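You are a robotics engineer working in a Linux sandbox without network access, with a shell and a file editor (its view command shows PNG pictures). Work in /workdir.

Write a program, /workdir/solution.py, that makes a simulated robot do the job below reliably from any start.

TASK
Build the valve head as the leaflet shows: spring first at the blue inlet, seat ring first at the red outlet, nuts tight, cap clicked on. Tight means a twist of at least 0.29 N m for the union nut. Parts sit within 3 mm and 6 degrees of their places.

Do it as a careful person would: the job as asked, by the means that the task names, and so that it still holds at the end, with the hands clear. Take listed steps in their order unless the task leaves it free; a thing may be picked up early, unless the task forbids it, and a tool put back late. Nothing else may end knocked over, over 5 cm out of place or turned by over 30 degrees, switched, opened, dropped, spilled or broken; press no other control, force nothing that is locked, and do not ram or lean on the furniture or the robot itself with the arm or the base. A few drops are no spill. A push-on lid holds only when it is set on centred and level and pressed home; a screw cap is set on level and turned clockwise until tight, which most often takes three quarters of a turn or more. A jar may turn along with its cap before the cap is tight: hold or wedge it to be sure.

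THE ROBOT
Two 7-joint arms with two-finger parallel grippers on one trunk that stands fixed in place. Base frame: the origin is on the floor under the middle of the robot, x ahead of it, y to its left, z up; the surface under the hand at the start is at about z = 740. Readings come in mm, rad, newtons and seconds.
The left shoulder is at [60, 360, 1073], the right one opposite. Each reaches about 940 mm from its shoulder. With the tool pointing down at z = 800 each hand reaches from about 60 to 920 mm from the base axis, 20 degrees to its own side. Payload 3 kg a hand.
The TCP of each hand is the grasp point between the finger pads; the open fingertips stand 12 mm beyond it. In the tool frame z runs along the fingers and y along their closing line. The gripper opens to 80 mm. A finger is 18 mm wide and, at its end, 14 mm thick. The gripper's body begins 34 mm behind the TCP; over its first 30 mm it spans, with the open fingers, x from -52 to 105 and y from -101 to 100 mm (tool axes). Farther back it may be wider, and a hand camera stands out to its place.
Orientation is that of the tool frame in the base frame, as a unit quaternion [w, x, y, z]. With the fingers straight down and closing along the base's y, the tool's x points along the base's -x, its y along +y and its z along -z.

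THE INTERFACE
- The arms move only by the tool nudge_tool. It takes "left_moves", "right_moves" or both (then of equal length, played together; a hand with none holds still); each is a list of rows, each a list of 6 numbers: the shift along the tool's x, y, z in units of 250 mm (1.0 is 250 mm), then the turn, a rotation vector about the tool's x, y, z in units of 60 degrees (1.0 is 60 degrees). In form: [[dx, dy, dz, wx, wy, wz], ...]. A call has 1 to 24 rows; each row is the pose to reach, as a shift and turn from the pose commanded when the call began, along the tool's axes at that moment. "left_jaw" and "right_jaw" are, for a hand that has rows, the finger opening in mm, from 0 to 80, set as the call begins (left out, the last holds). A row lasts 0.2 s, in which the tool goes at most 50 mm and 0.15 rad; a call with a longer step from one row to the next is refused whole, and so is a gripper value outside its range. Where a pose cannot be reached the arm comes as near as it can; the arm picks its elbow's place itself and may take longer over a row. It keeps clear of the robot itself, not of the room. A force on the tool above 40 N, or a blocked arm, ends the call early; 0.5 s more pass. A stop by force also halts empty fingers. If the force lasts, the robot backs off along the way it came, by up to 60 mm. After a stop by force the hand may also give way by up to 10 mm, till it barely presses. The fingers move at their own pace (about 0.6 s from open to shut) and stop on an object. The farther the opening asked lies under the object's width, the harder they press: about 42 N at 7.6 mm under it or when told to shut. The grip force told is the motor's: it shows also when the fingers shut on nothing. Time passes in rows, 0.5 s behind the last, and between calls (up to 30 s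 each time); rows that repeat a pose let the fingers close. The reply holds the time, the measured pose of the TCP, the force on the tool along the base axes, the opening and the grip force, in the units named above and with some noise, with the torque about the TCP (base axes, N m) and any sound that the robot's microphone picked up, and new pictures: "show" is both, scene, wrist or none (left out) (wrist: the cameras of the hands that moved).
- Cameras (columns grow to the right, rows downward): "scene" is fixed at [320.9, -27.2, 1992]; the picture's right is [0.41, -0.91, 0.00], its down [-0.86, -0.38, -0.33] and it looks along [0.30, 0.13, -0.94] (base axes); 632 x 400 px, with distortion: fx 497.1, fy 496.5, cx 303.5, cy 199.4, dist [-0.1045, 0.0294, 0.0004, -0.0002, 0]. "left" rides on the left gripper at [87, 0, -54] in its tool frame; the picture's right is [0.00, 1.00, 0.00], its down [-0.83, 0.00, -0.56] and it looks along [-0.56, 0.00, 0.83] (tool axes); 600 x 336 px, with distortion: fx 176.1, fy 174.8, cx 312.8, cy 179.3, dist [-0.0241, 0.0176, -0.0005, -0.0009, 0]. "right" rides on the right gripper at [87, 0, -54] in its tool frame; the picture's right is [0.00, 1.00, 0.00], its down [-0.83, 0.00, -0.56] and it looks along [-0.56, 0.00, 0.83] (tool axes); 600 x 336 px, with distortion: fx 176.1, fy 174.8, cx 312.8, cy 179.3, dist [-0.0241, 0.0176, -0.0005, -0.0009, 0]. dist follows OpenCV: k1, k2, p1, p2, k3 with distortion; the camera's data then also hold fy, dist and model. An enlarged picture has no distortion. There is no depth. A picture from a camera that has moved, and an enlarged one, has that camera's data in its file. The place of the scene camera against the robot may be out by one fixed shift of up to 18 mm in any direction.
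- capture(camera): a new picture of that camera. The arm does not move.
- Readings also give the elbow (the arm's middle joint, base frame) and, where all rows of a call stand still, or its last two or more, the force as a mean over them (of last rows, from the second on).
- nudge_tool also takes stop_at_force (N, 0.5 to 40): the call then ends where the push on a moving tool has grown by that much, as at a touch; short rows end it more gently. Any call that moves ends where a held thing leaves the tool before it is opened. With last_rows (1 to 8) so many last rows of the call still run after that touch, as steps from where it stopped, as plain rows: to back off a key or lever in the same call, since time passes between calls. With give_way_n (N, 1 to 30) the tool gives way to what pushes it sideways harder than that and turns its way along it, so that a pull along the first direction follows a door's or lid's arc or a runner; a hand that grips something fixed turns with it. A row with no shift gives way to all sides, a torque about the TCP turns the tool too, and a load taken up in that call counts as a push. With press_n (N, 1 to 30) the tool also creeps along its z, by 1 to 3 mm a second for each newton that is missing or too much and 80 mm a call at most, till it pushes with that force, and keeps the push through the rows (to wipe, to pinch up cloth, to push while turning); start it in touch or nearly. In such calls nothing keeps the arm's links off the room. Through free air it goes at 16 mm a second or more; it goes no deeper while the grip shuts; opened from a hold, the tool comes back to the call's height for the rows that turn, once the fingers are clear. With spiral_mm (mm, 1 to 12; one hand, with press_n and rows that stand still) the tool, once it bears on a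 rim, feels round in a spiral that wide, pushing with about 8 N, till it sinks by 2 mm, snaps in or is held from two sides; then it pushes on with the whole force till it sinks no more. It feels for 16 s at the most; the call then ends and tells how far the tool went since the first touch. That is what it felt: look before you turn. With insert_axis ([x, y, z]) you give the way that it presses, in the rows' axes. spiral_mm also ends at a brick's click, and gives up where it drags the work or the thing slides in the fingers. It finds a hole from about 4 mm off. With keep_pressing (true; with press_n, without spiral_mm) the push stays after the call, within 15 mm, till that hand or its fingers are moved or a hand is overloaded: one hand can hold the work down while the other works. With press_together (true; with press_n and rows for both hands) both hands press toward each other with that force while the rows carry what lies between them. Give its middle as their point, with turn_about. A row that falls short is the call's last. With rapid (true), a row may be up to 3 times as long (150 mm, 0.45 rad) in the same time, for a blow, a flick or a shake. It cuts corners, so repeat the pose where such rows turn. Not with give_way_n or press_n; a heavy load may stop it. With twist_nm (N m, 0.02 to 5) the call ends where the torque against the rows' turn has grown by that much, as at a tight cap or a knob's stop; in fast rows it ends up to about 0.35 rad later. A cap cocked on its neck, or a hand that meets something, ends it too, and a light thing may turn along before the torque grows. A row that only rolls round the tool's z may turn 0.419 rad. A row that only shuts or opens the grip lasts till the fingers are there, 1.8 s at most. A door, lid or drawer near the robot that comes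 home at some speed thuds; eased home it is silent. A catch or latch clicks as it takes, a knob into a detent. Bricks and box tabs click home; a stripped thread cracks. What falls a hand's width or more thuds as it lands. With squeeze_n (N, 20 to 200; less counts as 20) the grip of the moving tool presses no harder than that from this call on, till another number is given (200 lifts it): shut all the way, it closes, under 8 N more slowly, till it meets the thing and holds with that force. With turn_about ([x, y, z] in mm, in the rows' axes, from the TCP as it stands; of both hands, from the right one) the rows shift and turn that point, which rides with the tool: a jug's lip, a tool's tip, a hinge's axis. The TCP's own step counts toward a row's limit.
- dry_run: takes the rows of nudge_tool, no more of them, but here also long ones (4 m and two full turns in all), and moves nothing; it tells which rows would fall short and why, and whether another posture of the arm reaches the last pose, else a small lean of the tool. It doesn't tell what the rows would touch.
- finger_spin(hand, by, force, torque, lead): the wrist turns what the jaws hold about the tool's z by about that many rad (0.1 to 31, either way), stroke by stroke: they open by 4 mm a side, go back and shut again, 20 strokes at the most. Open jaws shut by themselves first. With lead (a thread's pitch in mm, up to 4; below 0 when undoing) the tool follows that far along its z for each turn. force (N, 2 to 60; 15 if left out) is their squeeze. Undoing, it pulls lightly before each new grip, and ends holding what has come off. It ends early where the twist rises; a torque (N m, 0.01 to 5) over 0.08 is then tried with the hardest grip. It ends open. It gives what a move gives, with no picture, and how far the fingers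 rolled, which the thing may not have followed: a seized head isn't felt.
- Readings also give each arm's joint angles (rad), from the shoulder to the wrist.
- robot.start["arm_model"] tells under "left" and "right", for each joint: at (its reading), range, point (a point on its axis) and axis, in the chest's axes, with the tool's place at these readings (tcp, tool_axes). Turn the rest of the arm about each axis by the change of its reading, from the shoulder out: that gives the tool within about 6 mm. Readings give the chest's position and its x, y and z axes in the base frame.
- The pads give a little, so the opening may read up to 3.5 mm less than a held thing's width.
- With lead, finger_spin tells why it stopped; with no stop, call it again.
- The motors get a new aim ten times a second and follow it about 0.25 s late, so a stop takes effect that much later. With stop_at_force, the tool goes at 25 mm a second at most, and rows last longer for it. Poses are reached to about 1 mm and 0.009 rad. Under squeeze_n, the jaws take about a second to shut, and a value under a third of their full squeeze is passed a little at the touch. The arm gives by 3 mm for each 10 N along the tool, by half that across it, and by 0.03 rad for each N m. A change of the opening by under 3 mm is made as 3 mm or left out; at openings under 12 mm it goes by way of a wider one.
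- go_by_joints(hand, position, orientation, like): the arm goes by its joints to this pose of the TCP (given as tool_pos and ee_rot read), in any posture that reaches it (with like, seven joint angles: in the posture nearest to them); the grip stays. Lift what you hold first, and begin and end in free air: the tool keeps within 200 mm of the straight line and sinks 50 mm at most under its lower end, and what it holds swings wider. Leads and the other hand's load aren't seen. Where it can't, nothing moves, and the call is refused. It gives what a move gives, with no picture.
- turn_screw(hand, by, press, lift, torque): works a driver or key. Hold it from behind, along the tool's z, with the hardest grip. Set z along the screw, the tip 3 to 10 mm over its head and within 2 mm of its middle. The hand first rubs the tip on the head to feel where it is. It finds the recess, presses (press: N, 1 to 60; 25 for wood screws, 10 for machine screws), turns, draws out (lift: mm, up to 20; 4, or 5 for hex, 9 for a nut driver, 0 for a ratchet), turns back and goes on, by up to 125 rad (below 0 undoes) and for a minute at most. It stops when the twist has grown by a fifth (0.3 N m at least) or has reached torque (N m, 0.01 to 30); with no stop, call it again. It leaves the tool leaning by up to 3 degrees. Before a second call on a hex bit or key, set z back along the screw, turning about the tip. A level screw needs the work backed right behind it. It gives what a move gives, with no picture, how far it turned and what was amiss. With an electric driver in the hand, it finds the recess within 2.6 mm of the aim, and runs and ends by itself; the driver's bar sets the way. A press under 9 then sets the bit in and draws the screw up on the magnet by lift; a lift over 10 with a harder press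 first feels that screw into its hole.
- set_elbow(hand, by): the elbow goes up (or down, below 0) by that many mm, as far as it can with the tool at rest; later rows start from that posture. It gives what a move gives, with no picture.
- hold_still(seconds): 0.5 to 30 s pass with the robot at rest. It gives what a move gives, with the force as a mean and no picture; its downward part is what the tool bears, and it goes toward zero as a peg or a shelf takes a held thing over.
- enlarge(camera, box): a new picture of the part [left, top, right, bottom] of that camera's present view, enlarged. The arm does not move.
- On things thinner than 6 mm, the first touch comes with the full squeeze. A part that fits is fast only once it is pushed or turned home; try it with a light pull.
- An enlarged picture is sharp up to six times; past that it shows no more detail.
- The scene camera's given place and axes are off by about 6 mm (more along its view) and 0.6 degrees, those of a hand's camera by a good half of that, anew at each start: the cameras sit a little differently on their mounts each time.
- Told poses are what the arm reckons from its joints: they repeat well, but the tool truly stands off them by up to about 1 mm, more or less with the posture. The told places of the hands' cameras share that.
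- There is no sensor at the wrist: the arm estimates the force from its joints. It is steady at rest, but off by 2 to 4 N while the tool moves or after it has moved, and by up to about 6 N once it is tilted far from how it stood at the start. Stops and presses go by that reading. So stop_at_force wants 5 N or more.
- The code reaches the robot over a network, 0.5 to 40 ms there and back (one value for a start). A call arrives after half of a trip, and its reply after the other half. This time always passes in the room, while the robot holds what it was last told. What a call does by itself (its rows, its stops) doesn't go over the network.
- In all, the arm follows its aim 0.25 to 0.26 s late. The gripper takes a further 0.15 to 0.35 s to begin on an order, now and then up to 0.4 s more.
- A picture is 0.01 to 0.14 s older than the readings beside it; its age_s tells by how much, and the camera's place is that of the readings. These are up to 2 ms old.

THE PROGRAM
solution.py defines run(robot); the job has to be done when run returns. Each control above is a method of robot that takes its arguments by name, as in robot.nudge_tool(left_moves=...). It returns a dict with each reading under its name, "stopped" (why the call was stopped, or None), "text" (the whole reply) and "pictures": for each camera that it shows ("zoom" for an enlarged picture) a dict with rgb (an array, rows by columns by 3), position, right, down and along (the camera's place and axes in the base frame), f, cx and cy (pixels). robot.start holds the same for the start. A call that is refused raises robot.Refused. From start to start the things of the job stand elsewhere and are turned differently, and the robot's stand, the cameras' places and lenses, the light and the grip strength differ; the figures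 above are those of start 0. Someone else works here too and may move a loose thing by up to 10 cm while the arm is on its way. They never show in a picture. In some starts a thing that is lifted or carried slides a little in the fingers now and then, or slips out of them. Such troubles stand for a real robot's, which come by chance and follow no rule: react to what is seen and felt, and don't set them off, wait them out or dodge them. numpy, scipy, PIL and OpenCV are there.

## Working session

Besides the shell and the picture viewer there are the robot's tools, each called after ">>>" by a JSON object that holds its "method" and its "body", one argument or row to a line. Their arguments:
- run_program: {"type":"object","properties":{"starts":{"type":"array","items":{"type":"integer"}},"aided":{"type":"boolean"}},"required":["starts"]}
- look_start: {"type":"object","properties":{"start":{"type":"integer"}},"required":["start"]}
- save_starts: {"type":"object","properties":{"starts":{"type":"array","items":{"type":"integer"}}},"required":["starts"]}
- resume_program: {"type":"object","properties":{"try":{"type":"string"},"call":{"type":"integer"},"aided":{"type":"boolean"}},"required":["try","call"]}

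Start 0 reads:
clock: 0.0
left_tool_pos: [563.8, 322.7, 1007.3]
left_ee_rot: [-0.001, 0.0, 1.0, 0.0]
left_ft_force: [0.0, 0.0, 0.0]
left_torque: [0.0, 0.0, 0.0]
left_finger_gap: 80.0
left_grip_force: 0.1
left_joint angles: [0.052, -0.047, 0.021, 2.3, 0.0, 0.89, 0.073]
left_elbow: [127.0, 355.0, 1393.0]
right_tool_pos: [678.3, -116.4, 1046.1]
right_ee_rot: [0.0, 0.0, 1.0, 0.0]
right_ft_force: [0.0, 0.0, 0.0]
right_torque: [0.0, 0.0, 0.0]
right_finger_gap: 80.0
right_grip_force: 0.1
right_joint angles: [0.311, 0.377, 0.077, 1.621, -0.031, 1.145, 0.394]
right_elbow: [241.9, -295.0, 1337.0]
chest position: [-0.1, 0.1, 1073.0]
chest axes: [[1.0, 0.0, 0.0], [0.0, 1.0, 0.0], [0.0, 0.0, 1.0]]
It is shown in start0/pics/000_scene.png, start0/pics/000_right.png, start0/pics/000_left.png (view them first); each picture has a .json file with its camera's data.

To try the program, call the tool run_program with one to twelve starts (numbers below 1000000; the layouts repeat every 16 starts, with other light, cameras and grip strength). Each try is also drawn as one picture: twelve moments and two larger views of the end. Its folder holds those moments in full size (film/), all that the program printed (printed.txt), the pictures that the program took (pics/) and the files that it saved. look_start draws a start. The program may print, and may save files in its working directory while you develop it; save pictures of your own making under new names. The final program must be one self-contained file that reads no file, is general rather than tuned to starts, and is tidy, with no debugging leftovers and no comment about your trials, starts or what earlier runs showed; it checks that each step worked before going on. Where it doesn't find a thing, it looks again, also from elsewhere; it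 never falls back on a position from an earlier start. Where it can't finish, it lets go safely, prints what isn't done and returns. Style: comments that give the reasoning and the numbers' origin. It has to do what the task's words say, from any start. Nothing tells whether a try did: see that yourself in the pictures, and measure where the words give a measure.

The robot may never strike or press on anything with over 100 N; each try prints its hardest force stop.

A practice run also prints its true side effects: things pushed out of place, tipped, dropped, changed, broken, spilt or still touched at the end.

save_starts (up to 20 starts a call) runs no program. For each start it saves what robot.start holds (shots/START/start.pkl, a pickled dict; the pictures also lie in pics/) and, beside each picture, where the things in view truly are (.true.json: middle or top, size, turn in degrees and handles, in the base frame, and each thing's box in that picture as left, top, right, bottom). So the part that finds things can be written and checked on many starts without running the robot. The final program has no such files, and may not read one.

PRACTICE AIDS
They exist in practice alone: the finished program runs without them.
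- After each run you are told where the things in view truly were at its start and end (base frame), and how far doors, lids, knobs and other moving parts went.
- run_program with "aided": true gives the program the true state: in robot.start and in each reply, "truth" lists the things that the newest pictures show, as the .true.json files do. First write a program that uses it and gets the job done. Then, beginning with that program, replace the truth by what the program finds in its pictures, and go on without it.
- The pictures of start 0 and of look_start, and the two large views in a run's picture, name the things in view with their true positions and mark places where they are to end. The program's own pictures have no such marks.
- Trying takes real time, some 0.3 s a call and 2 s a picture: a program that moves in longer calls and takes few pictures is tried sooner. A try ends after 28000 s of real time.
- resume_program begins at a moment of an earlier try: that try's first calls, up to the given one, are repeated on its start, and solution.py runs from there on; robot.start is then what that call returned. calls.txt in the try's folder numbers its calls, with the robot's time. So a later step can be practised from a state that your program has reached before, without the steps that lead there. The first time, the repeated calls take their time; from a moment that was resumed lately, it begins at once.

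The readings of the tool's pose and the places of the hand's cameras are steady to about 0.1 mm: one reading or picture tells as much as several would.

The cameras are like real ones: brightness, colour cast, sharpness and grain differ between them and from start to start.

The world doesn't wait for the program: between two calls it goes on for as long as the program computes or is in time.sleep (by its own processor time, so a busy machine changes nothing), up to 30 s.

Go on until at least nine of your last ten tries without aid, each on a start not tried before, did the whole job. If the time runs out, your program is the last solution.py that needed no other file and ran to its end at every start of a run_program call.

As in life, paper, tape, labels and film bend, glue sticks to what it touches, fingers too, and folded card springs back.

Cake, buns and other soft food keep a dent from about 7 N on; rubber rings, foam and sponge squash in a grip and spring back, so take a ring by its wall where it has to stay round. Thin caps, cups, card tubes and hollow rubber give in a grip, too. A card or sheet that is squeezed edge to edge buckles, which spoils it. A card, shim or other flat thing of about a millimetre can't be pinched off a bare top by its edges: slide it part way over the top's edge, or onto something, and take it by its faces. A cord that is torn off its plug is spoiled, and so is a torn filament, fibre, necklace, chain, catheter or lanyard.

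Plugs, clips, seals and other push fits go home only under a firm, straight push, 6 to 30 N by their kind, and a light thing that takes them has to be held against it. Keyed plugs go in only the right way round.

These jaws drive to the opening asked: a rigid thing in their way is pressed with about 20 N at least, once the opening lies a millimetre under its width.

```bash
cd /workdir; ls -laR . | head -50; cat start0/pics/*.json; nproc; free -g; python3 -c "import numpy, scipy, cv2, PIL; print(numpy.__version__, scipy.__version__, cv2.__version__, PIL.__version__)"; python3 --version
```

```text
.:
total 16
drwxr-xr-x  4 agent agent 4096 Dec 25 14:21 .
drwxr-xr-x 22 root  root  4096 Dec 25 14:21 ..
drwxr-xr-x  2 agent agent 4096 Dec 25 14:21 pics
drwxr-xr-x  3 agent agent 4096 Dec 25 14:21 start0

./pics:
total 8
drwxr-xr-x 2 agent agent 4096 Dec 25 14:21 .
drwxr-xr-x 4 agent agent 4096 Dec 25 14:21 ..

./start0:
total 12
drwxr-xr-x 3 agent agent 4096 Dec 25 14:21 .
drwxr-xr-x 4 agent agent 4096 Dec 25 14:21 ..
drwxr-xr-x 2 agent agent 4096 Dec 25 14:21 pics

./start0/pics:
total 1000
drwxr-xr-x 2 agent agent   4096 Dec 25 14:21 .
drwxr-xr-x 3 agent agent   4096 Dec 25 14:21 ..
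-rw-r--r-- 1 agent agent    273 Jan  1  1970 000_left.json
-rw-r--r-- 1 agent agent 320560 Jan  1  1970 000_left.png
-rw-r--r-- 1 agent agent    268 Jan  1  1970 000_right.json
-rw-r--r-- 1 agent agent 326508 Jan  1  1970 000_right.png
-rw-r--r-- 1 agent agent    273 Jan  1  1970 000_scene.json
-rw-r--r-- 1 agent agent 349811 Jan  1  1970 000_scene.png
{"position": [477.5, 322.7, 1060.8], "right": [0.0014, 1.0, 0.0012], "down": [0.8282, -0.0019, 0.5604], "along": [0.5604, 0.0002, -0.8282], "f": 176.1, "cx": 312.8, "cy": 179.3, "fy": 174.8, "dist": [-0.0241, 0.0176, -0.0005, -0.0009, 0], "model": "radial", "age_s": 0.038}{"position": [591.9, -116.7, 1099.7], "right": [0.0009, 1.0, 0.0006], "down": [0.8271, -0.001, 0.562], "along": [0.562, 0.0, -0.8271], "f": 176.1, "cx": 312.8, "cy": 179.3, "fy": 174.8, "dist": [-0.0241, 0.0176, -0.0005, -0.0009, 0], "model": "radial", "age_s": 0.036}{"position": [320.9, -27.2, 1992.0], "right": [0.4072, -0.9133, 0.0], "down": [-0.8625, -0.3846, -0.329], "along": [0.3004, 0.134, -0.9443], "f": 497.1, "cx": 303.5, "cy": 199.4, "fy": 496.5, "dist": [-0.1045, 0.0294, 0.0004, -0.0002, 0], "model": "radial", "age_s": 0.098}2
               total        used        free      shared  buff/cache   available
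Mem:               3           0           3           0           0           3
Swap:              0           0           0
2.3.5 1.16.1 4.12.0 12.3.0
Python 3.13.15
```

View /workdir/start0/pics/000_scene.png

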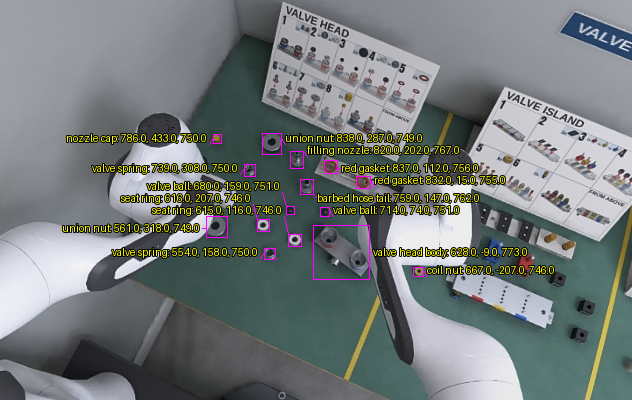

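View /workdir/start0/pics/000_right.png

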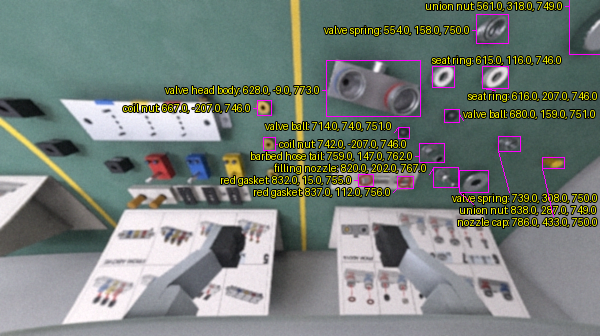

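View /workdir/start0/pics/000_left.png

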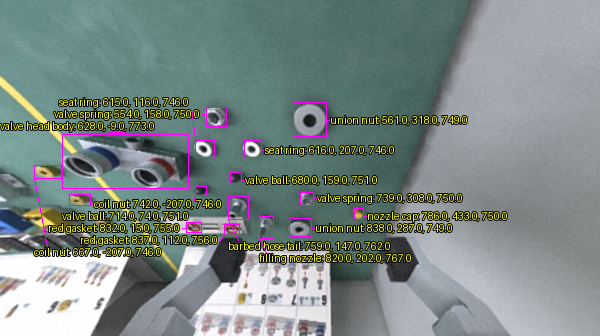

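>>> {"method": "save_starts", "body": {
  "starts": [0,1,2,3,4,5,6,7,8,9,10,11,12,13,14,15]
}}

```text
shots/0: start.pkl, pics/000_scene.true.json, pics/000_right.true.json, pics/000_left.true.json
shots/1: start.pkl, pics/000_scene.true.json, pics/000_right.true.json, pics/000_left.true.json
shots/2: start.pkl, pics/000_scene.true.json, pics/000_right.true.json, pics/000_left.true.json
shots/3: start.pkl, pics/000_scene.true.json, pics/000_right.true.json, pics/000_left.true.json
shots/4: start.pkl, pics/000_scene.true.json, pics/000_right.true.json, pics/000_left.true.json
shots/5: start.pkl, pics/000_scene.true.json, pics/000_right.true.json, pics/000_left.true.json
shots/6: start.pkl, pics/000_scene.true.json, pics/000_right.true.json, pics/000_left.true.json
shots/7: start.pkl, pics/000_scene.true.json, pics/000_right.true.json, pics/000_left.true.json
shots/8: start.pkl, pics/000_scene.true.json, pics/000_right.true.json, pics/000_left.true.json
shots/9: start.pkl, pics/000_scene.true.json, pics/000_right.true.json, pics/000_left.true.json
shots/10: start.pkl, pics/000_scene.true.json, pics/000_right.true.json, pics/000_left.true.json
shots/11: start.pkl, pics/000_scene.true.json, pics/000_right.true.json, pics/000_left.true.json
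shots/12: start.pkl, pics/000_scene.true.json, pics/000_right.true.json, pics/000_left.true.json
shots/13: start.pkl, pics/000_scene.true.json, pics/000_right.true.json, pics/000_left.true.json
shots/14: start.pkl, pics/000_scene.true.json, pics/000_right.true.json, pics/000_left.true.json
shots/15: start.pkl, pics/000_scene.true.json, pics/000_right.true.json, pics/000_left.true.json
```

```bash
cd /workdir; cat > solution.py <<'EOF'
import numpy as np, pickle
from PIL import Image
def run(robot):
    s = robot.start
    print({k:(v if k not in ('pictures',) else list(v)) for k,v in s.items()})
    for i,box in enumerate([[255,0,445,170],[265,0,360,85],[340,15,440,110],[255,55,350,140],[330,75,430,165],[300,140,400,290],[190,120,330,270]]):
        r = robot.enlarge(camera='scene', box=box)
        p = r['pictures']['zoom']
        print({k:(v if k!='rgb' else v.shape) for k,v in p.items()})
        print(r['text'])
EOF
```

```text
(no output)
```

>>> {"method": "run_program", "body": {
  "starts": [0],
  "aided": true
}}

```text
start 0: the program ran to its end; ended at 0 s after 7 calls; force stops 0; side effects: none; picture: runs/002_start0/film.png
truly, at the start (base frame, mm): valve head body middle [628.0, -9.0, 773.0], turned 76.0 degrees; valve spring middle [554.0, 158.0, 750.0], turned 79.0 degrees; valve ball middle [714.0, 74.0, 751.0], turned -16.0 degrees; seat ring middle [615.0, 116.0, 746.0], turned -62.0 degrees; red gasket middle [837.0, 112.0, 756.0], turned -90.0 degrees; seat ring middle [616.0, 207.0, 746.0], turned 94.0 degrees; valve ball middle [680.0, 159.0, 751.0], turned 5.0 degrees; valve spring middle [739.0, 308.0, 750.0], turned -90.0 degrees; red gasket middle [832.0, 15.0, 755.0], turned -99.0 degrees; barbed hose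 tail middle [759.0, 147.0, 762.0], turned -56.0 degrees; filling nozzle middle [820.0, 202.0, 767.0], turned 100.0 degrees; union nut middle [561.0, 318.0, 749.0], turned 1.0 degrees; union nut middle [838.0, 287.0, 749.0], turned 31.0 degrees; nozzle cap middle [786.0, 433.0, 750.0], turned -148.0 degrees; coil nut middle [667.0, -207.0, 746.0], turned -90.0 degrees; coil nut middle [742.0, -207.0, 746.0], turned -90.0 degrees
truly, at the end (base frame, mm): valve head body middle [628.0, -9.0, 773.0], turned 76.0 degrees; valve spring middle [554.0, 158.0, 750.0], turned 79.0 degrees; valve ball middle [714.0, 74.0, 751.0], turned -16.0 degrees; seat ring middle [615.0, 116.0, 746.0], turned -62.0 degrees; red gasket middle [837.0, 112.0, 756.0], turned -90.0 degrees; seat ring middle [616.0, 207.0, 746.0], turned 94.0 degrees; valve ball middle [680.0, 159.0, 751.0], turned 5.0 degrees; valve spring middle [739.0, 308.0, 750.0], turned -90.0 degrees; red gasket middle [832.0, 15.0, 755.0], turned -99.0 degrees; barbed hose tail middle [759.0, 147.0, 762.0], turned -56.0 degrees; filling nozzle middle [820.0, 202.0, 767.0], turned 100.0 degrees; union nut middle [561.0, 318.0, 749.0], turned 1.0 degrees; union nut middle [838.0, 287.0, 749.0], turned 31.0 degrees; nozzle cap middle [786.0, 433.0, 750.0], turned -148.0 degrees; coil nut middle [667.0, -207.0, 746.0], turned -90.0 degrees; coil nut middle [742.0, -207.0, 746.0], turned -90.0 degrees
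, -116.2, 73.0]], 'axis': [[0.0, 0.0, 1.0], [-0.3054, 0.9522, 0.0], [0.3506, 0.1125, 0.9297], [-0.3722, 0.9277, 0.0282], [0.8408, 0.3498, -0.413], [-0.3842, 0.9233, 0.0], [0.0002, 0.0001, -1.0]], 'slides': [False, False, False, False, False, False, False], 'tcp': [678.3, -116.2, -27.0], 'tool_axes': [[-1.0, -0.0001, -0.0002], [-0.0001, 1.0, 0.0001], [0.0002, 0.0001, -1.0]]}}}
{'position': array([ 320.9,  -27.2, 1992. ]), 'right': array([ 0.4072, -0.9133,  0.    ]), 'down': array([-0.8625, -0.3846, -0.329 ]), 'along': array([ 0.3004,  0.134 , -0.9443]), 'f': 1121.7, 'cx': 207.8, 'cy': 462.2, 'age_s': 0.118, 'rgb': (396, 632, 3)}
2.26 times; it has an f, cx and cy of its own
{'position': array([ 320.9,  -27.2, 1992. ]), 'right': array([ 0.4072, -0.9133,  0.    ]), 'down': array([-0.8625, -0.3846, -0.329 ]), 'along': array([ 0.3004,  0.134 , -0.9443]), 'f': 2231.1, 'cx': 274.7, 'cy': 912.7, 'age_s': 0.072, 'rgb': (396, 632, 3)}
4.49 times; it has an f, cx and cy of its own
{'position': array([ 320.9,  -27.2, 1992. ]), 'right': array([ 0.4072, -0.9133,  0.    ]), 'down': array([-0.8625, -0.3846, -0.329 ]), 'along': array([ 0.3004,  0.134 , -0.9443]), 'f': 1986.5, 'cx': -36.3, 'cy': 754.8, 'age_s': 0.102, 'rgb': (396, 632, 3)}
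4.00 times; it has an f, cx and cy of its own
{'position': array([ 320.9,  -27.2, 1992. ]), 'right': array([ 0.4072, -0.9133,  0.    ]), 'down': array([-0.8625, -0.3846, -0.329 ]), 'along': array([ 0.3004,  0.134 , -0.9443]), 'f': 2276.6, 'cx': 320.5, 'cy': 668.6, 'age_s': 0.122, 'rgb': (396, 632, 3)}
4.58 times; it has an f, cx and cy of its own
{'position': array([ 320.9,  -27.2, 1992. ]), 'right': array([ 0.4072, -0.9133,  0.    ]), 'down': array([-0.8625, -0.3846, -0.329 ]), 'along': array([ 0.3004,  0.134 , -0.9443]), 'f': 2145.1, 'cx': -18.0, 'cy': 544.7, 'age_s': 0.075, 'rgb': (396, 632, 3)}
4.32 times; it has an f, cx and cy of its own
{'position': array([ 320.9,  -27.2, 1992. ]), 'right': array([ 0.4072, -0.9133,  0.    ]), 'down': array([-0.8625, -0.3846, -0.329 ]), 'along': array([ 0.3004,  0.134 , -0.9443]), 'f': 1301.1, 'cx': 193.3, 'cy': 156.5, 'age_s': 0.085, 'rgb': (396, 632, 3)}
2.62 times; it has an f, cx and cy of its own
{'position': array([ 320.9,  -27.2, 1992. ]), 'right': array([ 0.4072, -0.9133,  0.    ]), 'down': array([-0.8625, -0.3846, -0.329 ]), 'along': array([ 0.3004,  0.134 , -0.9443]), 'f': 1300.4, 'cx': 430.8, 'cy': 209.6, 'age_s': 0.105, 'rgb': (396, 632, 3)}
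2.62 times; it has an f, cx and cy of its own
```

```bash
cd /workdir; ls -R runs | head -50; cat runs/002_start0/printed.txt | head -c 5000; echo; cat shots/0/pics/000_scene.true.json
```

```text
runs:
002_start0

runs/002_start0:
calls.txt
film
film.png
pics
printed.txt
solution.py

runs/002_start0/film:
00_0s.png
01_0s.png
02_0s.png
03_0s.png
04_0s.png
05_0s.png
06_0s.png
07_0s.png
08_0s.png
09_0s.png
10_0s.png
11_0s.png

runs/002_start0/pics:
000_left.json
000_left.png
000_right.json
000_right.png
000_scene.json
000_scene.png
001_zoom.json
001_zoom.png
002_zoom.json
002_zoom.png
003_zoom.json
003_zoom.png
004_zoom.json
004_zoom.png
005_zoom.json
005_zoom.png
006_zoom.json
006_zoom.png
007_zoom.json
007_zoom.png
{'stopped': None, 'text': 'clock: 0.0\nleft_tool_pos: [563.8, 322.7, 1007.3]\nleft_ee_rot: [-0.001, 0.0, 1.0, 0.0]\nleft_ft_force: [0.0, 0.0, 0.0]\nleft_torque: [0.0, 0.0, 0.0]\nleft_finger_gap: 80.0\nleft_grip_force: 0.1\nleft_joint angles: [0.052, -0.047, 0.021, 2.3, 0.0, 0.89, 0.073]\nleft_elbow: [127.0, 355.0, 1393.0]\nright_tool_pos: [678.3, -116.4, 1046.1]\nright_ee_rot: [0.0, 0.0, 1.0, 0.0]\nright_ft_force: [0.0, 0.0, 0.0]\nright_torque: [0.0, 0.0, 0.0]\nright_finger_gap: 80.0\nright_grip_force: 0.1\nright_joint angles: [0.311, 0.377, 0.077, 1.621, -0.031, 1.145, 0.394]\nright_elbow: [241.9, -295.0, 1337.0]\nchest position: [-0.1, 0.1, 1073.0]\nchest axes: [[1.0, 0.0, 0.0], [0.0, 1.0, 0.0], [0.0, 0.0, 1.0]]', 'clock': 0.0, 'left_tool_pos': [563.8, 322.7, 1007.3], 'left_ee_rot': [-0.001, 0.0, 1.0, 0.0], 'left_ft_force': [0.0, 0.0, 0.0], 'left_torque': [0.0, 0.0, 0.0], 'left_finger_gap': 80.0, 'left_grip_force': 0.1, 'left_joint angles': [0.052, -0.047, 0.021, 2.3, 0.0, 0.89, 0.073], 'left_elbow': [127.0, 355.0, 1393.0], 'right_tool_pos': [678.3, -116.4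, 1046.1], 'right_ee_rot': [0.0, 0.0, 1.0, 0.0], 'right_ft_force': [0.0, 0.0, 0.0], 'right_torque': [0.0, 0.0, 0.0], 'right_finger_gap': 80.0, 'right_grip_force': 0.1, 'right_joint angles': [0.311, 0.377, 0.077, 1.621, -0.031, 1.145, 0.394], 'right_elbow': [241.9, -295.0, 1337.0], 'chest position': [-0.1, 0.1, 1073.0], 'chest axes': [[1.0, 0.0, 0.0], [0.0, 1.0, 0.0], [0.0, 0.0, 1.0]], 'truth': [{'name': 'valve head body', 'centre': [628.0, -9.0, 773.0], 'size': [148.0, 68.0, 66.0], 'yaw': 76.0, 'tilt': 0, 'foot_top_z': [740.0, 806.0]}, {'name': 'valve spring', 'centre': [554.0, 158.0, 750.0], 'size': [30.0, 30.0, 21.0], 'yaw': 79.0, 'tilt': 0, 'foot_top_z': [740.0, 761.0]}, {'name': 'valve ball', 'centre': [714.0, 74.0, 751.0], 'size': [22.0, 22.0, 22.0], 'yaw': -16.0, 'tilt': 0, 'foot_top_z': [740.0, 762.0]}, {'name': 'seat ring', 'centre': [615.0, 116.0, 746.0], 'size': [30.0, 30.0, 12.0], 'yaw': -62.0, 'tilt': 0, 'foot_top_z': [740.0, 752.0]}, {'name': 'red gasket', 'centre': [837.0, 112.0, 756.0], 'size': [36.0, 36.0, 4.0], 'yaw': -90.0, 'tilt': 0, 'foot_top_z': [754.0, 758.0]}, {'name': 'seat ring', 'centre': [616.0, 207.0, 746.0], 'size': [30.0, 30.0, 12.0], 'yaw': 94.0, 'tilt': 0, 'foot_top_z': [740.0, 752.0]}, {'name': 'valve ball', 'centre': [680.0, 159.0, 751.0], 'size': [22.0, 22.0, 22.0], 'yaw': 5.0, 'tilt': 0, 'foot_top_z': [740.0, 762.0]}, {'name': 'valve spring', 'centre': [739.0, 308.0, 750.0], 'size': [30.0, 30.0, 21.0], 'yaw': -90.0, 'tilt': 0, 'foot_top_z': [740.0, 761.0]}, {'name': 'red gasket', 'centre': [832.0, 15.0, 755.0], 'size': [36.0, 36.0, 4.0], 'yaw': -99.0, 'tilt': 3, 'foot_top_z': [752.0, 759.0]}, {'name': 'barbed hose tail', 'centre': [759.0, 147.0, 762.0], 'size': [36.0, 36.0, 45.0], 'yaw': -56.0, 'tilt': 0, 'foot_top_z': [740.0, 785.0]},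 {'name': 'filling nozzle', 'centre': [820.0, 202.0, 767.0], 'size': [36.0, 36.0, 54.0], 'yaw': 100.0, 'tilt': 0, 'foot_top_z': [740.0, 794.0]}, {'name': 'union nut', 'centre': [561.0, 318.0, 749.0], 'size': [54.0, 54.0, 18.0], 'yaw': 1.0, 'tilt': 0, 'foot_top_z': [740.0, 758.0]}, {'name': 'union nut', 'centre': [838.0, 287.0, 749.0], 'size': [54.0, 54.0, 18.0], 'yaw': 31.0, 'tilt': 0, 'foot_top_z': [740.0, 758.0]}, {'name': 'nozzle cap', 'centre': [786.0, 433.0, 750.0], 'size': [19.0, 19.0, 20.0], 'yaw': -148.0, 'tilt': 0, 'foot_top_z': [740.0, 760.0]}, {'name': 'coil nut', 'centre': [667.0, -207.0, 746.0], 'size': [24.0, 24.0, 13.0], 'yaw': -90.0, 'tilt': 0, 'foot_top_z': [740.0, 753.0]}, {'name': 'coil nut', 'centre': [742.0, -207.0, 746.0], 'size': [24.0, 24.0, 13.0], 'yaw': -90.0, 'tilt': 0, 'foot_top_z': [740.0, 753.0]}], 'pictures': ['scene', 'right', 'left'], 'arm_model': {'left': {'at': [0.05271, -0.0473, 0.02077, 2.30034, 0.00052, 0.89047, 0.07278], 'range': [[-2.86234, 2.86234], [-1.72788, 1.72788], [-2.86234, 2.86234], [0.10472, 3.03687], [-2.86234, 2.86234], [-0.57596, 3.12414], [-3.64774, 2.07694]], 'point': [[60.0, 360.0, 0.0], [60.0, 360.0, 0.0], [45.1, 360.8, 315.6], [127.2, 354.7, 319.6], [476.4, 329.2, 141.5], [476.4, 329.2, 141.5], [564.0, 322.8, 34.3]], 'axis': [[0.0, 0.0, -1.0], [0.0527, 0.9986, 0.0], [0.0473, -0.0025, -0.9989], [0.0734, 0.9973, 0.001], [-0.7742, 0.0564, 0.6304], [0.0731, 0.9973, 0.0006], [0.0018, -0.0007, 1.0]], 'slides': [False, False, False, False, False, False, False], 'tcp': [563.8, 322.9, -65.7], 'tool_axes': [[-1.0, 0.0003, 0.0018], [0.0003, 1.0, 0.0007], [-0.0018, 0.0007, -1.0]]}, 'right': {'at': [0.31032, 0.37717, 0.07645, 1.62071, -0.03089, 1.14476, 0.3941], 'range': [[-2.86234, 2.86234], [-1.72788, 1.72788], [-2.86234, 2.86234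], [0.10472, 3.03687], [-2.86234, 2.86234], [-0.57596, 3.12414], [-3.64774, 2.07694]], 'point': [[60.0, -360.0, 0.0], [60.0, -360.0, 0.0], [170.8, -324.5, 293.8], [241.7, -295.1, 263.5], [597.0, -150.0, 180.0], [597.0, -150.0, 180.0], [678.3, -116.2, 73.0]], 'axis': [[0.0, 0.0, 1.0], [-0.3054, 0.9522, 0.0], [0.3506, 0
{"time_s": 0.0, "things": [{"name": "valve head body", "centre": [628.0, -9.0, 773.0], "size": [148.0, 68.0, 66.0], "yaw": 76.0, "tilt": 0, "foot_top_z": [740.0, 806.0], "box": [313, 225, 369, 279]}, {"name": "valve spring", "centre": [554.0, 158.0, 750.0], "size": [30.0, 30.0, 21.0], "yaw": 79.0, "tilt": 0, "foot_top_z": [740.0, 761.0], "box": [264, 248, 275, 259]}, {"name": "valve ball", "centre": [714.0, 74.0, 751.0], "size": [22.0, 22.0, 22.0], "yaw": -16.0, "tilt": 0, "foot_top_z": [740.0, 762.0], "box": [320, 207, 329, 216]}, {"name": "seat ring", "centre": [615.0, 116.0, 746.0], "size": [30.0, 30.0, 12.0], "yaw": -62.0, "tilt": 0, "foot_top_z": [740.0, 752.0], "box": [288, 234, 301, 246]}, {"name": "red gasket", "centre": [837.0, 112.0, 756.0], "size": [36.0, 36.0, 4.0], "yaw": -90.0, "tilt": 0, "foot_top_z": [754.0, 758.0], "box": [324, 160, 337, 173]}, {"name": "seat ring", "centre": [616.0, 207.0, 746.0], "size": [30.0, 30.0, 12.0], "yaw": 94.0, "tilt": 0, "foot_top_z": [740.0, 752.0], "box": [257, 219, 269, 231]}, {"name": "valve ball", "centre": [680.0, 159.0, 751.0], "size": [22.0, 22.0, 22.0], "yaw": 5.0, "tilt": 0, "foot_top_z": [740.0, 762.0], "box": [286, 206, 294, 214]}, {"name": "valve spring", "centre": [739.0, 308.0, 750.0], "size": [30.0, 30.0, 21.0], "yaw": -90.0, "tilt": 0, "foot_top_z": [740.0, 761.0], "box": [244, 164, 255, 176]}, {"name": "red gasket", "centre": [832.0, 15.0, 755.0], "size": [36.0, 36.0, 4.0], "yaw": -99.0, "tilt":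 3, "foot_top_z": [752.0, 759.0], "box": [356, 176, 370, 188]}, {"name": "barbed hose tail", "centre": [759.0, 147.0, 762.0], "size": [36.0, 36.0, 45.0], "yaw": -56.0, "tilt": 0, "foot_top_z": [740.0, 785.0], "box": [300, 179, 313, 194]}, {"name": "filling nozzle", "centre": [820.0, 202.0, 767.0], "size": [36.0, 36.0, 54.0], "yaw": 100.0, "tilt": 0, "foot_top_z": [740.0, 794.0], "box": [290, 151, 303, 168]}, {"name": "union nut", "centre": [561.0, 318.0, 749.0], "size": [54.0, 54.0, 18.0], "yaw": 1.0, "tilt": 0, "foot_top_z": [740.0, 758.0], "box": [206, 216, 227, 237]}, {"name": "union nut", "centre": [838.0, 287.0, 749.0], "size": [54.0, 54.0, 18.0], "yaw": 31.0, "tilt": 0, "foot_top_z": [740.0, 758.0], "box": [262, 133, 281, 154]}, {"name": "nozzle cap", "centre": [786.0, 433.0, 750.0], "size": [19.0, 19.0, 20.0], "yaw": -148.0, "tilt": 0, "foot_top_z": [740.0, 760.0], "box": [213, 134, 221, 143]}, {"name": "coil nut", "centre": [667.0, -207.0, 746.0], "size": [24.0, 24.0, 13.0], "yaw": -90.0, "tilt": 0, "foot_top_z": [740.0, 753.0], "box": [413, 267, 423, 276]}, {"name": "coil nut", "centre": [742.0, -207.0, 746.0], "size": [24.0, 24.0, 13.0], "yaw": -90.0, "tilt": 0, "foot_top_z": [740.0, 753.0]}]}
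```

View /workdir/runs/002_start0/pics/001_zoom.png

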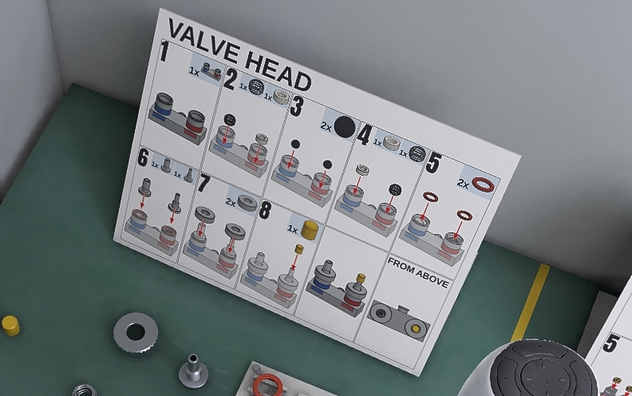

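View /workdir/runs/002_start0/pics/007_zoom.png

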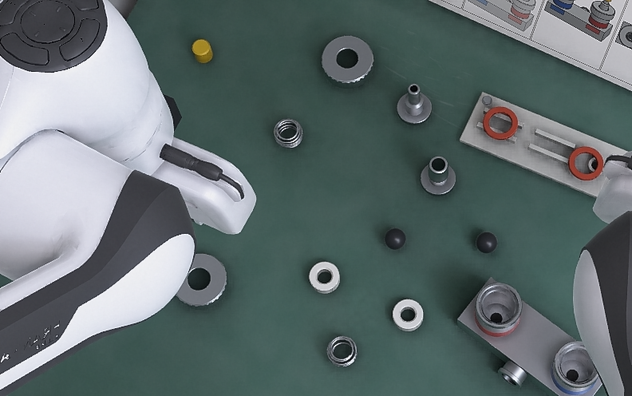

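View /workdir/runs/002_start0/pics/006_zoom.png

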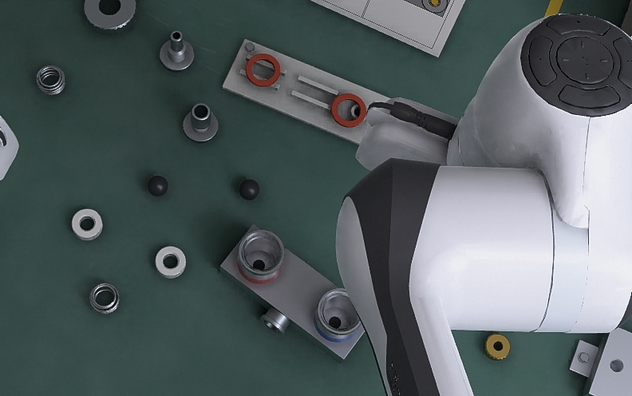

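View /workdir/runs/002_start0/film.png

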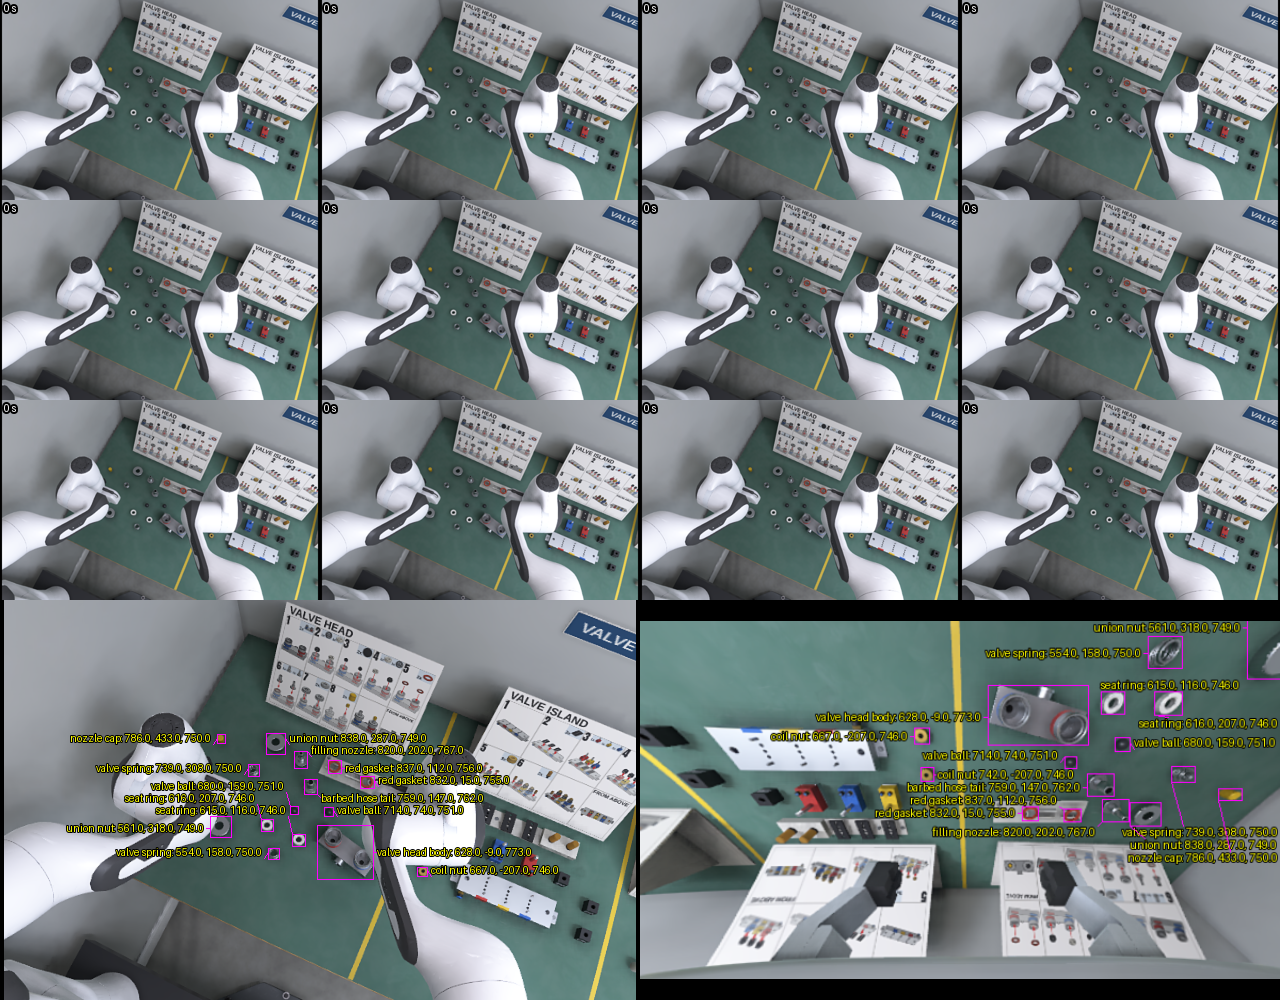

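```bash
cd /workdir; python3 -c "
from PIL import Image
ims=[Image.open(f'runs/002_start0/pics/00{i}_zoom.png') for i in (2,3,4,5)]
W=Image.new('RGB',(1264,792))
for i,im in enumerate(ims): W.paste(im,((i%2)*632,(i//2)*396))
W=W.resize((1896,1188),Image.LANCZOS)
W.save('pics/leaf.png')
for k in range(2):
  W=Image.new('RGB',(632*3,400*3))
  for j in range(8):
    s=k*8+j
    import pickle
    d=pickle.load(open(f'shots/{s}/start.pkl','rb'))
    W.paste(Image.fromarray(d['pictures']['scene']['rgb']),((j%3)*632,(j//3)*400))
  W.save(f'pics/all{k}.png')
"
python3 -c "
import pickle,json
for s in range(16):
    d=pickle.load(open(f'/workdir/shots/{s}/start.pkl','rb'))
    print(s,d['left_tool_pos'],d['right_tool_pos'],d['chest position'],d['pictures']['scene']['position'], d['pictures']['scene']['f'], d['pictures']['left']['f'],d['pictures']['left']['rgb'].shape, d['left_ee_rot'])
    seen={}
    for c in ('scene','left','right'):
        for t in json.load(open(f'/workdir/shots/{s}/pics/000_{c}.true.json'))['things']:
            seen[(t['name'],tuple(t['centre']))]=t
    print('   ',' | '.join(f\"{t['name'].split()[-1]} {t['centre'][0]:.0f},{t['centre'][1]:.0f},{t['centre'][2]:.0f}\"+(f\" y{t['yaw']:.0f}\" if 'body' in t['name'] else '')+(f\" T{t['tilt']}\" if t['tilt'] else '') for k,t in sorted(seen.items())))
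"
```

```text
0 [563.8, 322.7, 1007.3] [678.3, -116.4, 1046.1] [-0.1, 0.1, 1073.0] [ 320.9  -27.2 1992. ] 497.1 176.1 (336, 600, 3) [-0.001, 0.0, 1.0, 0.0]
    tail 759,147,762 | nut 667,-207,746 | nut 742,-207,746 | nozzle 820,202,767 | cap 786,433,750 | gasket 832,15,755 T3 | gasket 837,112,756 | ring 615,116,746 | ring 616,207,746 | nut 561,318,749 | nut 838,287,749 | ball 680,159,751 | ball 714,74,751 | body 628,-9,773 y76 | spring 554,158,750 | spring 739,308,750
1 [480.0, 428.6, 991.9] [671.0, -128.3, 1061.2] [-0.1, -0.0, 1073.0] [ 203.7 -206.8 1542.8] 471.8 176.1 (336, 600, 3) [0.0, 0.001, 1.0, 0.0]
    tail 717,194,762 | nut 642,-207,746 | nut 717,-207,746 | nozzle 693,257,767 | cap 624,351,750 | gasket 733,-6,752 T13 | gasket 734,125,756 | ring 563,338,746 | ring 618,228,746 | nut 501,415,749 | nut 666,441,749 | ball 596,62,751 | ball 657,90,751 | body 496,26,773 y-62 | spring 481,297,750 | spring 642,172,750
2 [517.0, 376.1, 1088.3] [406.9, -55.4, 1085.8] [-0.0, 0.0, 1073.0] [ 367.3 -465.4 1308.6] 497.1 176.1 (336, 600, 3) [0.0, 0.001, 1.0, 0.0]
    tail 707,208,762 | nut 567,-207,746 | nut 642,-207,746 | nozzle 803,399,767 | cap 725,355,750 | gasket 735,116,756 | gasket 736,23,756 T5 | ring 611,210,746 | ring 670,285,746 | nut 450,289,749 | nut 548,428,749 | ball 601,333,751 | ball 766,287,751 | body 574,56,773 y-116 | spring 434,72,750 | spring 508,204,750
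3 [520.0, 339.8, 1006.0] [407.9, -48.2, 1084.9] [0.1, -0.1, 1072.9] [ 441.9 -245.2 1568.7] 497.1 176.1 (336, 600, 3) [0.0, 0.0, 1.0, 0.0]
    tail 838,271,762 | nut 617,-157,746 | nozzle 798,363,767 | cap 775,427,750 | gasket 784,98,756 | gasket 788,174,756 | ring 652,316,746 | ring 712,189,746 | nut 502,359,749 | nut 669,459,749 | ball 671,252,751 | ball 683,-28,751 | body 638,78,773 y84 | spring 575,325,750 | spring 728,258,750
4 [485.0, 225.4, 1099.3] [556.0, -200.0, 1079.4] [-0.2, 0.1, 1073.2] [ 392.7  -74.9 1690.3] 363.1 176.1 (336, 600, 3) [0.0, 0.0, 1.0, 0.0]
    tail 805,69,762 | nut 567,-207,746 | nut 642,-207,746 | nozzle 729,341,767 | cap 654,262,750 | gasket 737,112,756 | gasket 742,-14,752 T12 | ring 639,59,746 | ring 658,205,746 | nut 583,347,749 | nut 584,431,749 | ball 616,-37,751 | ball 690,179,751 T63 | body 487,2,773 y-52 | spring 511,298,750 | spring 586,154,750
5 [464.7, 306.0, 995.9] [566.3, -142.5, 1018.5] [-0.1, 0.1, 1072.8] [ 461.6  175.8 1723.7] 411.9 176.1 (336, 600, 3) [0.0, 0.0, 1.0, 0.0]
    tail 756,225,762 | nut 567,-207,746 | nut 642,-207,746 | nozzle 744,306,767 | cap 725,436,750 | gasket 723,52,755 T26 | gasket 737,112,756 | ring 512,86,746 | ring 634,284,746 | nut 557,414,749 | nut 672,420,749 | ball 446,29,751 | ball 802,96,751 | body 555,-24,773 y3 | spring 571,297,750 | spring 601,164,750
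6 [502.8, 360.3, 1068.5] [652.1, -18.9, 1057.1] [0.1, -0.0, 1073.1] [ 284.3 -474.2 1398.4] 497.1 176.1 (336, 600, 3) [0.001, 0.0, 1.0, 0.0]
    tail 760,292,762 | nut 642,-207,746 | nut 717,-207,746 | nozzle 801,49,767 | cap 837,435,750 | gasket 734,49,756 | gasket 748,120,756 | ring 691,200,746 | ring 751,193,746 | nut 416,377,749 | nut 637,448,749 | ball 629,18,751 | ball 635,-63,751 | body 446,81,773 y104 | spring 517,215,750 | spring 522,284,750
7 [493.5, 381.0, 1026.0] [591.4, -134.5, 1068.8] [-0.1, 0.2, 1073.0] [ 298.2   24.3 1652.2] 424.5 176.1 (336, 600, 3) [0.0, 0.0, 1.0, 0.0]
    tail 624,47,762 | nut 567,-157,746 | nut 642,-157,746 | nozzle 390,177,767 | cap 734,345,750 | gasket 736,174,756 | gasket 737,104,756 | ring 663,335,746 | ring 690,270,746 | nut 415,386,749 | nut 675,442,749 | ball 648,-88,751 | ball 781,-32,751 | body 568,156,773 y-15 | spring 576,306,750 | spring 588,248,750
8 [478.7, 276.1, 1038.4] [490.5, -158.6, 1029.5] [-0.1, -0.1, 1072.9] [ 435.8  160.4 1687.9] 463.2 176.1 (336, 600, 3) [0.0, 0.0, 1.0, 0.0]
    tail 705,121,762 | nut 667,-207,746 | nut 742,-207,746 | nozzle 597,253,767 | cap 842,218,750 | gasket 826,38,753 T17 | gasket 837,112,756 | ring 743,217,746 | ring 840,280,746 | nut 490,301,749 | nut 651,420,749 | ball 707,27,751 | ball 764,-40,751 | body 642,-50,773 y-10 | spring 618,184,750 | spring 669,303,750
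9 [493.4, 482.1, 1011.1] [484.8, -23.7, 1100.1] [-0.2, -0.1, 1073.0] [ 390.9  102.5 1724.7] 357.5 176.1 (336, 600, 3) [0.0, 0.0, 1.0, 0.0]
    tail 649,72,762 | nut 567,-107,746 | nut 642,-107,746 | nozzle 838,512,767 | cap 693,418,750 | gasket 737,119,755 T4 | gasket 738,219,756 | ring 648,238,746 | ring 718,288,746 | nut 528,511,749 | nut 737,517,749 | ball 504,20,751 | ball 738,341,751 | body 527,168,773 y-162 | spring 606,344,750 | spring 613,448,750
10 [520.9, 303.5, 1098.6] [580.4, -115.1, 1023.4] [0.0, -0.1, 1072.9] [ 426.8   -2.2 1777.2] 422.1 176.1 (336, 600, 3) [-0.001, -0.001, 1.0, 0.0]
    tail 555,198,762 | nut 617,-207,746 | nut 692,-207,746 | nozzle 833,249,767 | cap 803,414,750 | gasket 784,119,756 | gasket 790,52,756 | ring 694,154,746 | ring 742,264,746 | nut 594,445,749 | nut 732,407,749 | ball 728,-74,751 | ball 828,-186,751 | body 584,37,773 y-146 | spring 578,293,750 | spring 614,193,750
11 [549.2, 426.5, 1050.2] [568.2, -162.9, 1092.4] [0.0, -0.1, 1073.1] [ 237.3   30.8 1708.5] 420.9 176.1 (336, 600, 3) [0.0, 0.0, 1.0, 0.0]
    tail 700,446,762 | nut 567,-207,746 | nut 642,-207,746 | nozzle 631,336,767 | cap 824,362,750 | gasket 733,114,756 | gasket 738,2,748 | ring 591,101,746 | ring 753,239,746 | nut 460,236,749 | nut 514,412,749 | ball 601,-92,751 | ball 756,-154,751 | body 506,-32,773 y110 | spring 544,295,750 | spring 589,214,750
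12 [505.6, 330.4, 1086.1] [663.2, -161.6, 1092.5] [0.2, -0.0, 1073.0] [ 168.5 -204.  1587.3] 497.1 176.1 (336, 600, 3) [0.0, 0.0, 1.0, 0.0]
    tail 463,134,762 | nut 642,-207,746 | nut 717,-207,746 | nozzle 595,85,767 | cap 766,334,750 | gasket 737,64,756 | gasket 738,122,756 | ring 569,150,746 | ring 680,290,746 | nut 418,261,749 | nut 527,409,749 | ball 531,87,751 | ball 629,253,751 | body 622,-62,773 y-87 | spring 502,262,750 | spring 654,144,750
13 [451.6, 341.1, 1070.7] [683.4, -141.8, 1033.3] [0.2, -0.0, 1073.0] [ 414.   -17.  1688.6] 453.9 176.1 (336, 600, 3) [0.001, 0.0, 1.0, -0.001]
    tail 579,260,762 | nut 667,-207,746 | nut 742,-207,746 | nozzle 849,254,767 | cap 807,400,750 | gasket 834,118,756 | gasket 837,54,756 | ring 766,124,746 | ring 774,211,746 | nut 615,454,749 | nut 737,356,749 | ball 584,183,751 | ball 765,-60,751 | body 659,44,773 y-93 | spring 644,238,750 | spring 709,207,750
14 [505.1, 312.2, 1051.8] [574.1, -139.7, 1023.8] [-0.1, -0.1, 1073.0] [ 393.4    7.6 1703.4] 461.0 176.1 (336, 600, 3) [0.001, 0.0, 1.0, 0.0]
    tail 763,-55,762 | nut 667,-157,746 | nut 742,-157,746 | nozzle 917,492,767 | cap 850,375,750 | gasket 835,79,756 T6 | gasket 837,162,756 | ring 748,355,746 | ring 832,238,746 | nut 587,346,749 | nut 782,425,749 | ball 659,25,751 | ball 717,16,751 | body 660,135,773 y-75 | spring 625,252,750 | spring 777,274,750
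15 [541.0, 398.1, 997.8] [675.8, -163.7, 1014.8] [0.2, 0.1, 1073.2] [ 148.3 -268.8 1519. ] 497.1 176.1 (336, 600, 3) [0.0, -0.001, 1.0, 0.0]
    tail 700,129,762 | nut 617,-157,746 | nut 692,-157,746 | nozzle 873,506,767 | cap 769,386,750 | gasket 776,157,756 | gasket 788,47,752 T12 | ring 690,242,746 | ring 798,265,746 | nut 584,443,749 | nut 738,455,749 | ball 765,-102,751 | ball 835,138,751 | body 564,96,773 y-151 | spring 554,273,750 | spring 621,338,750
```

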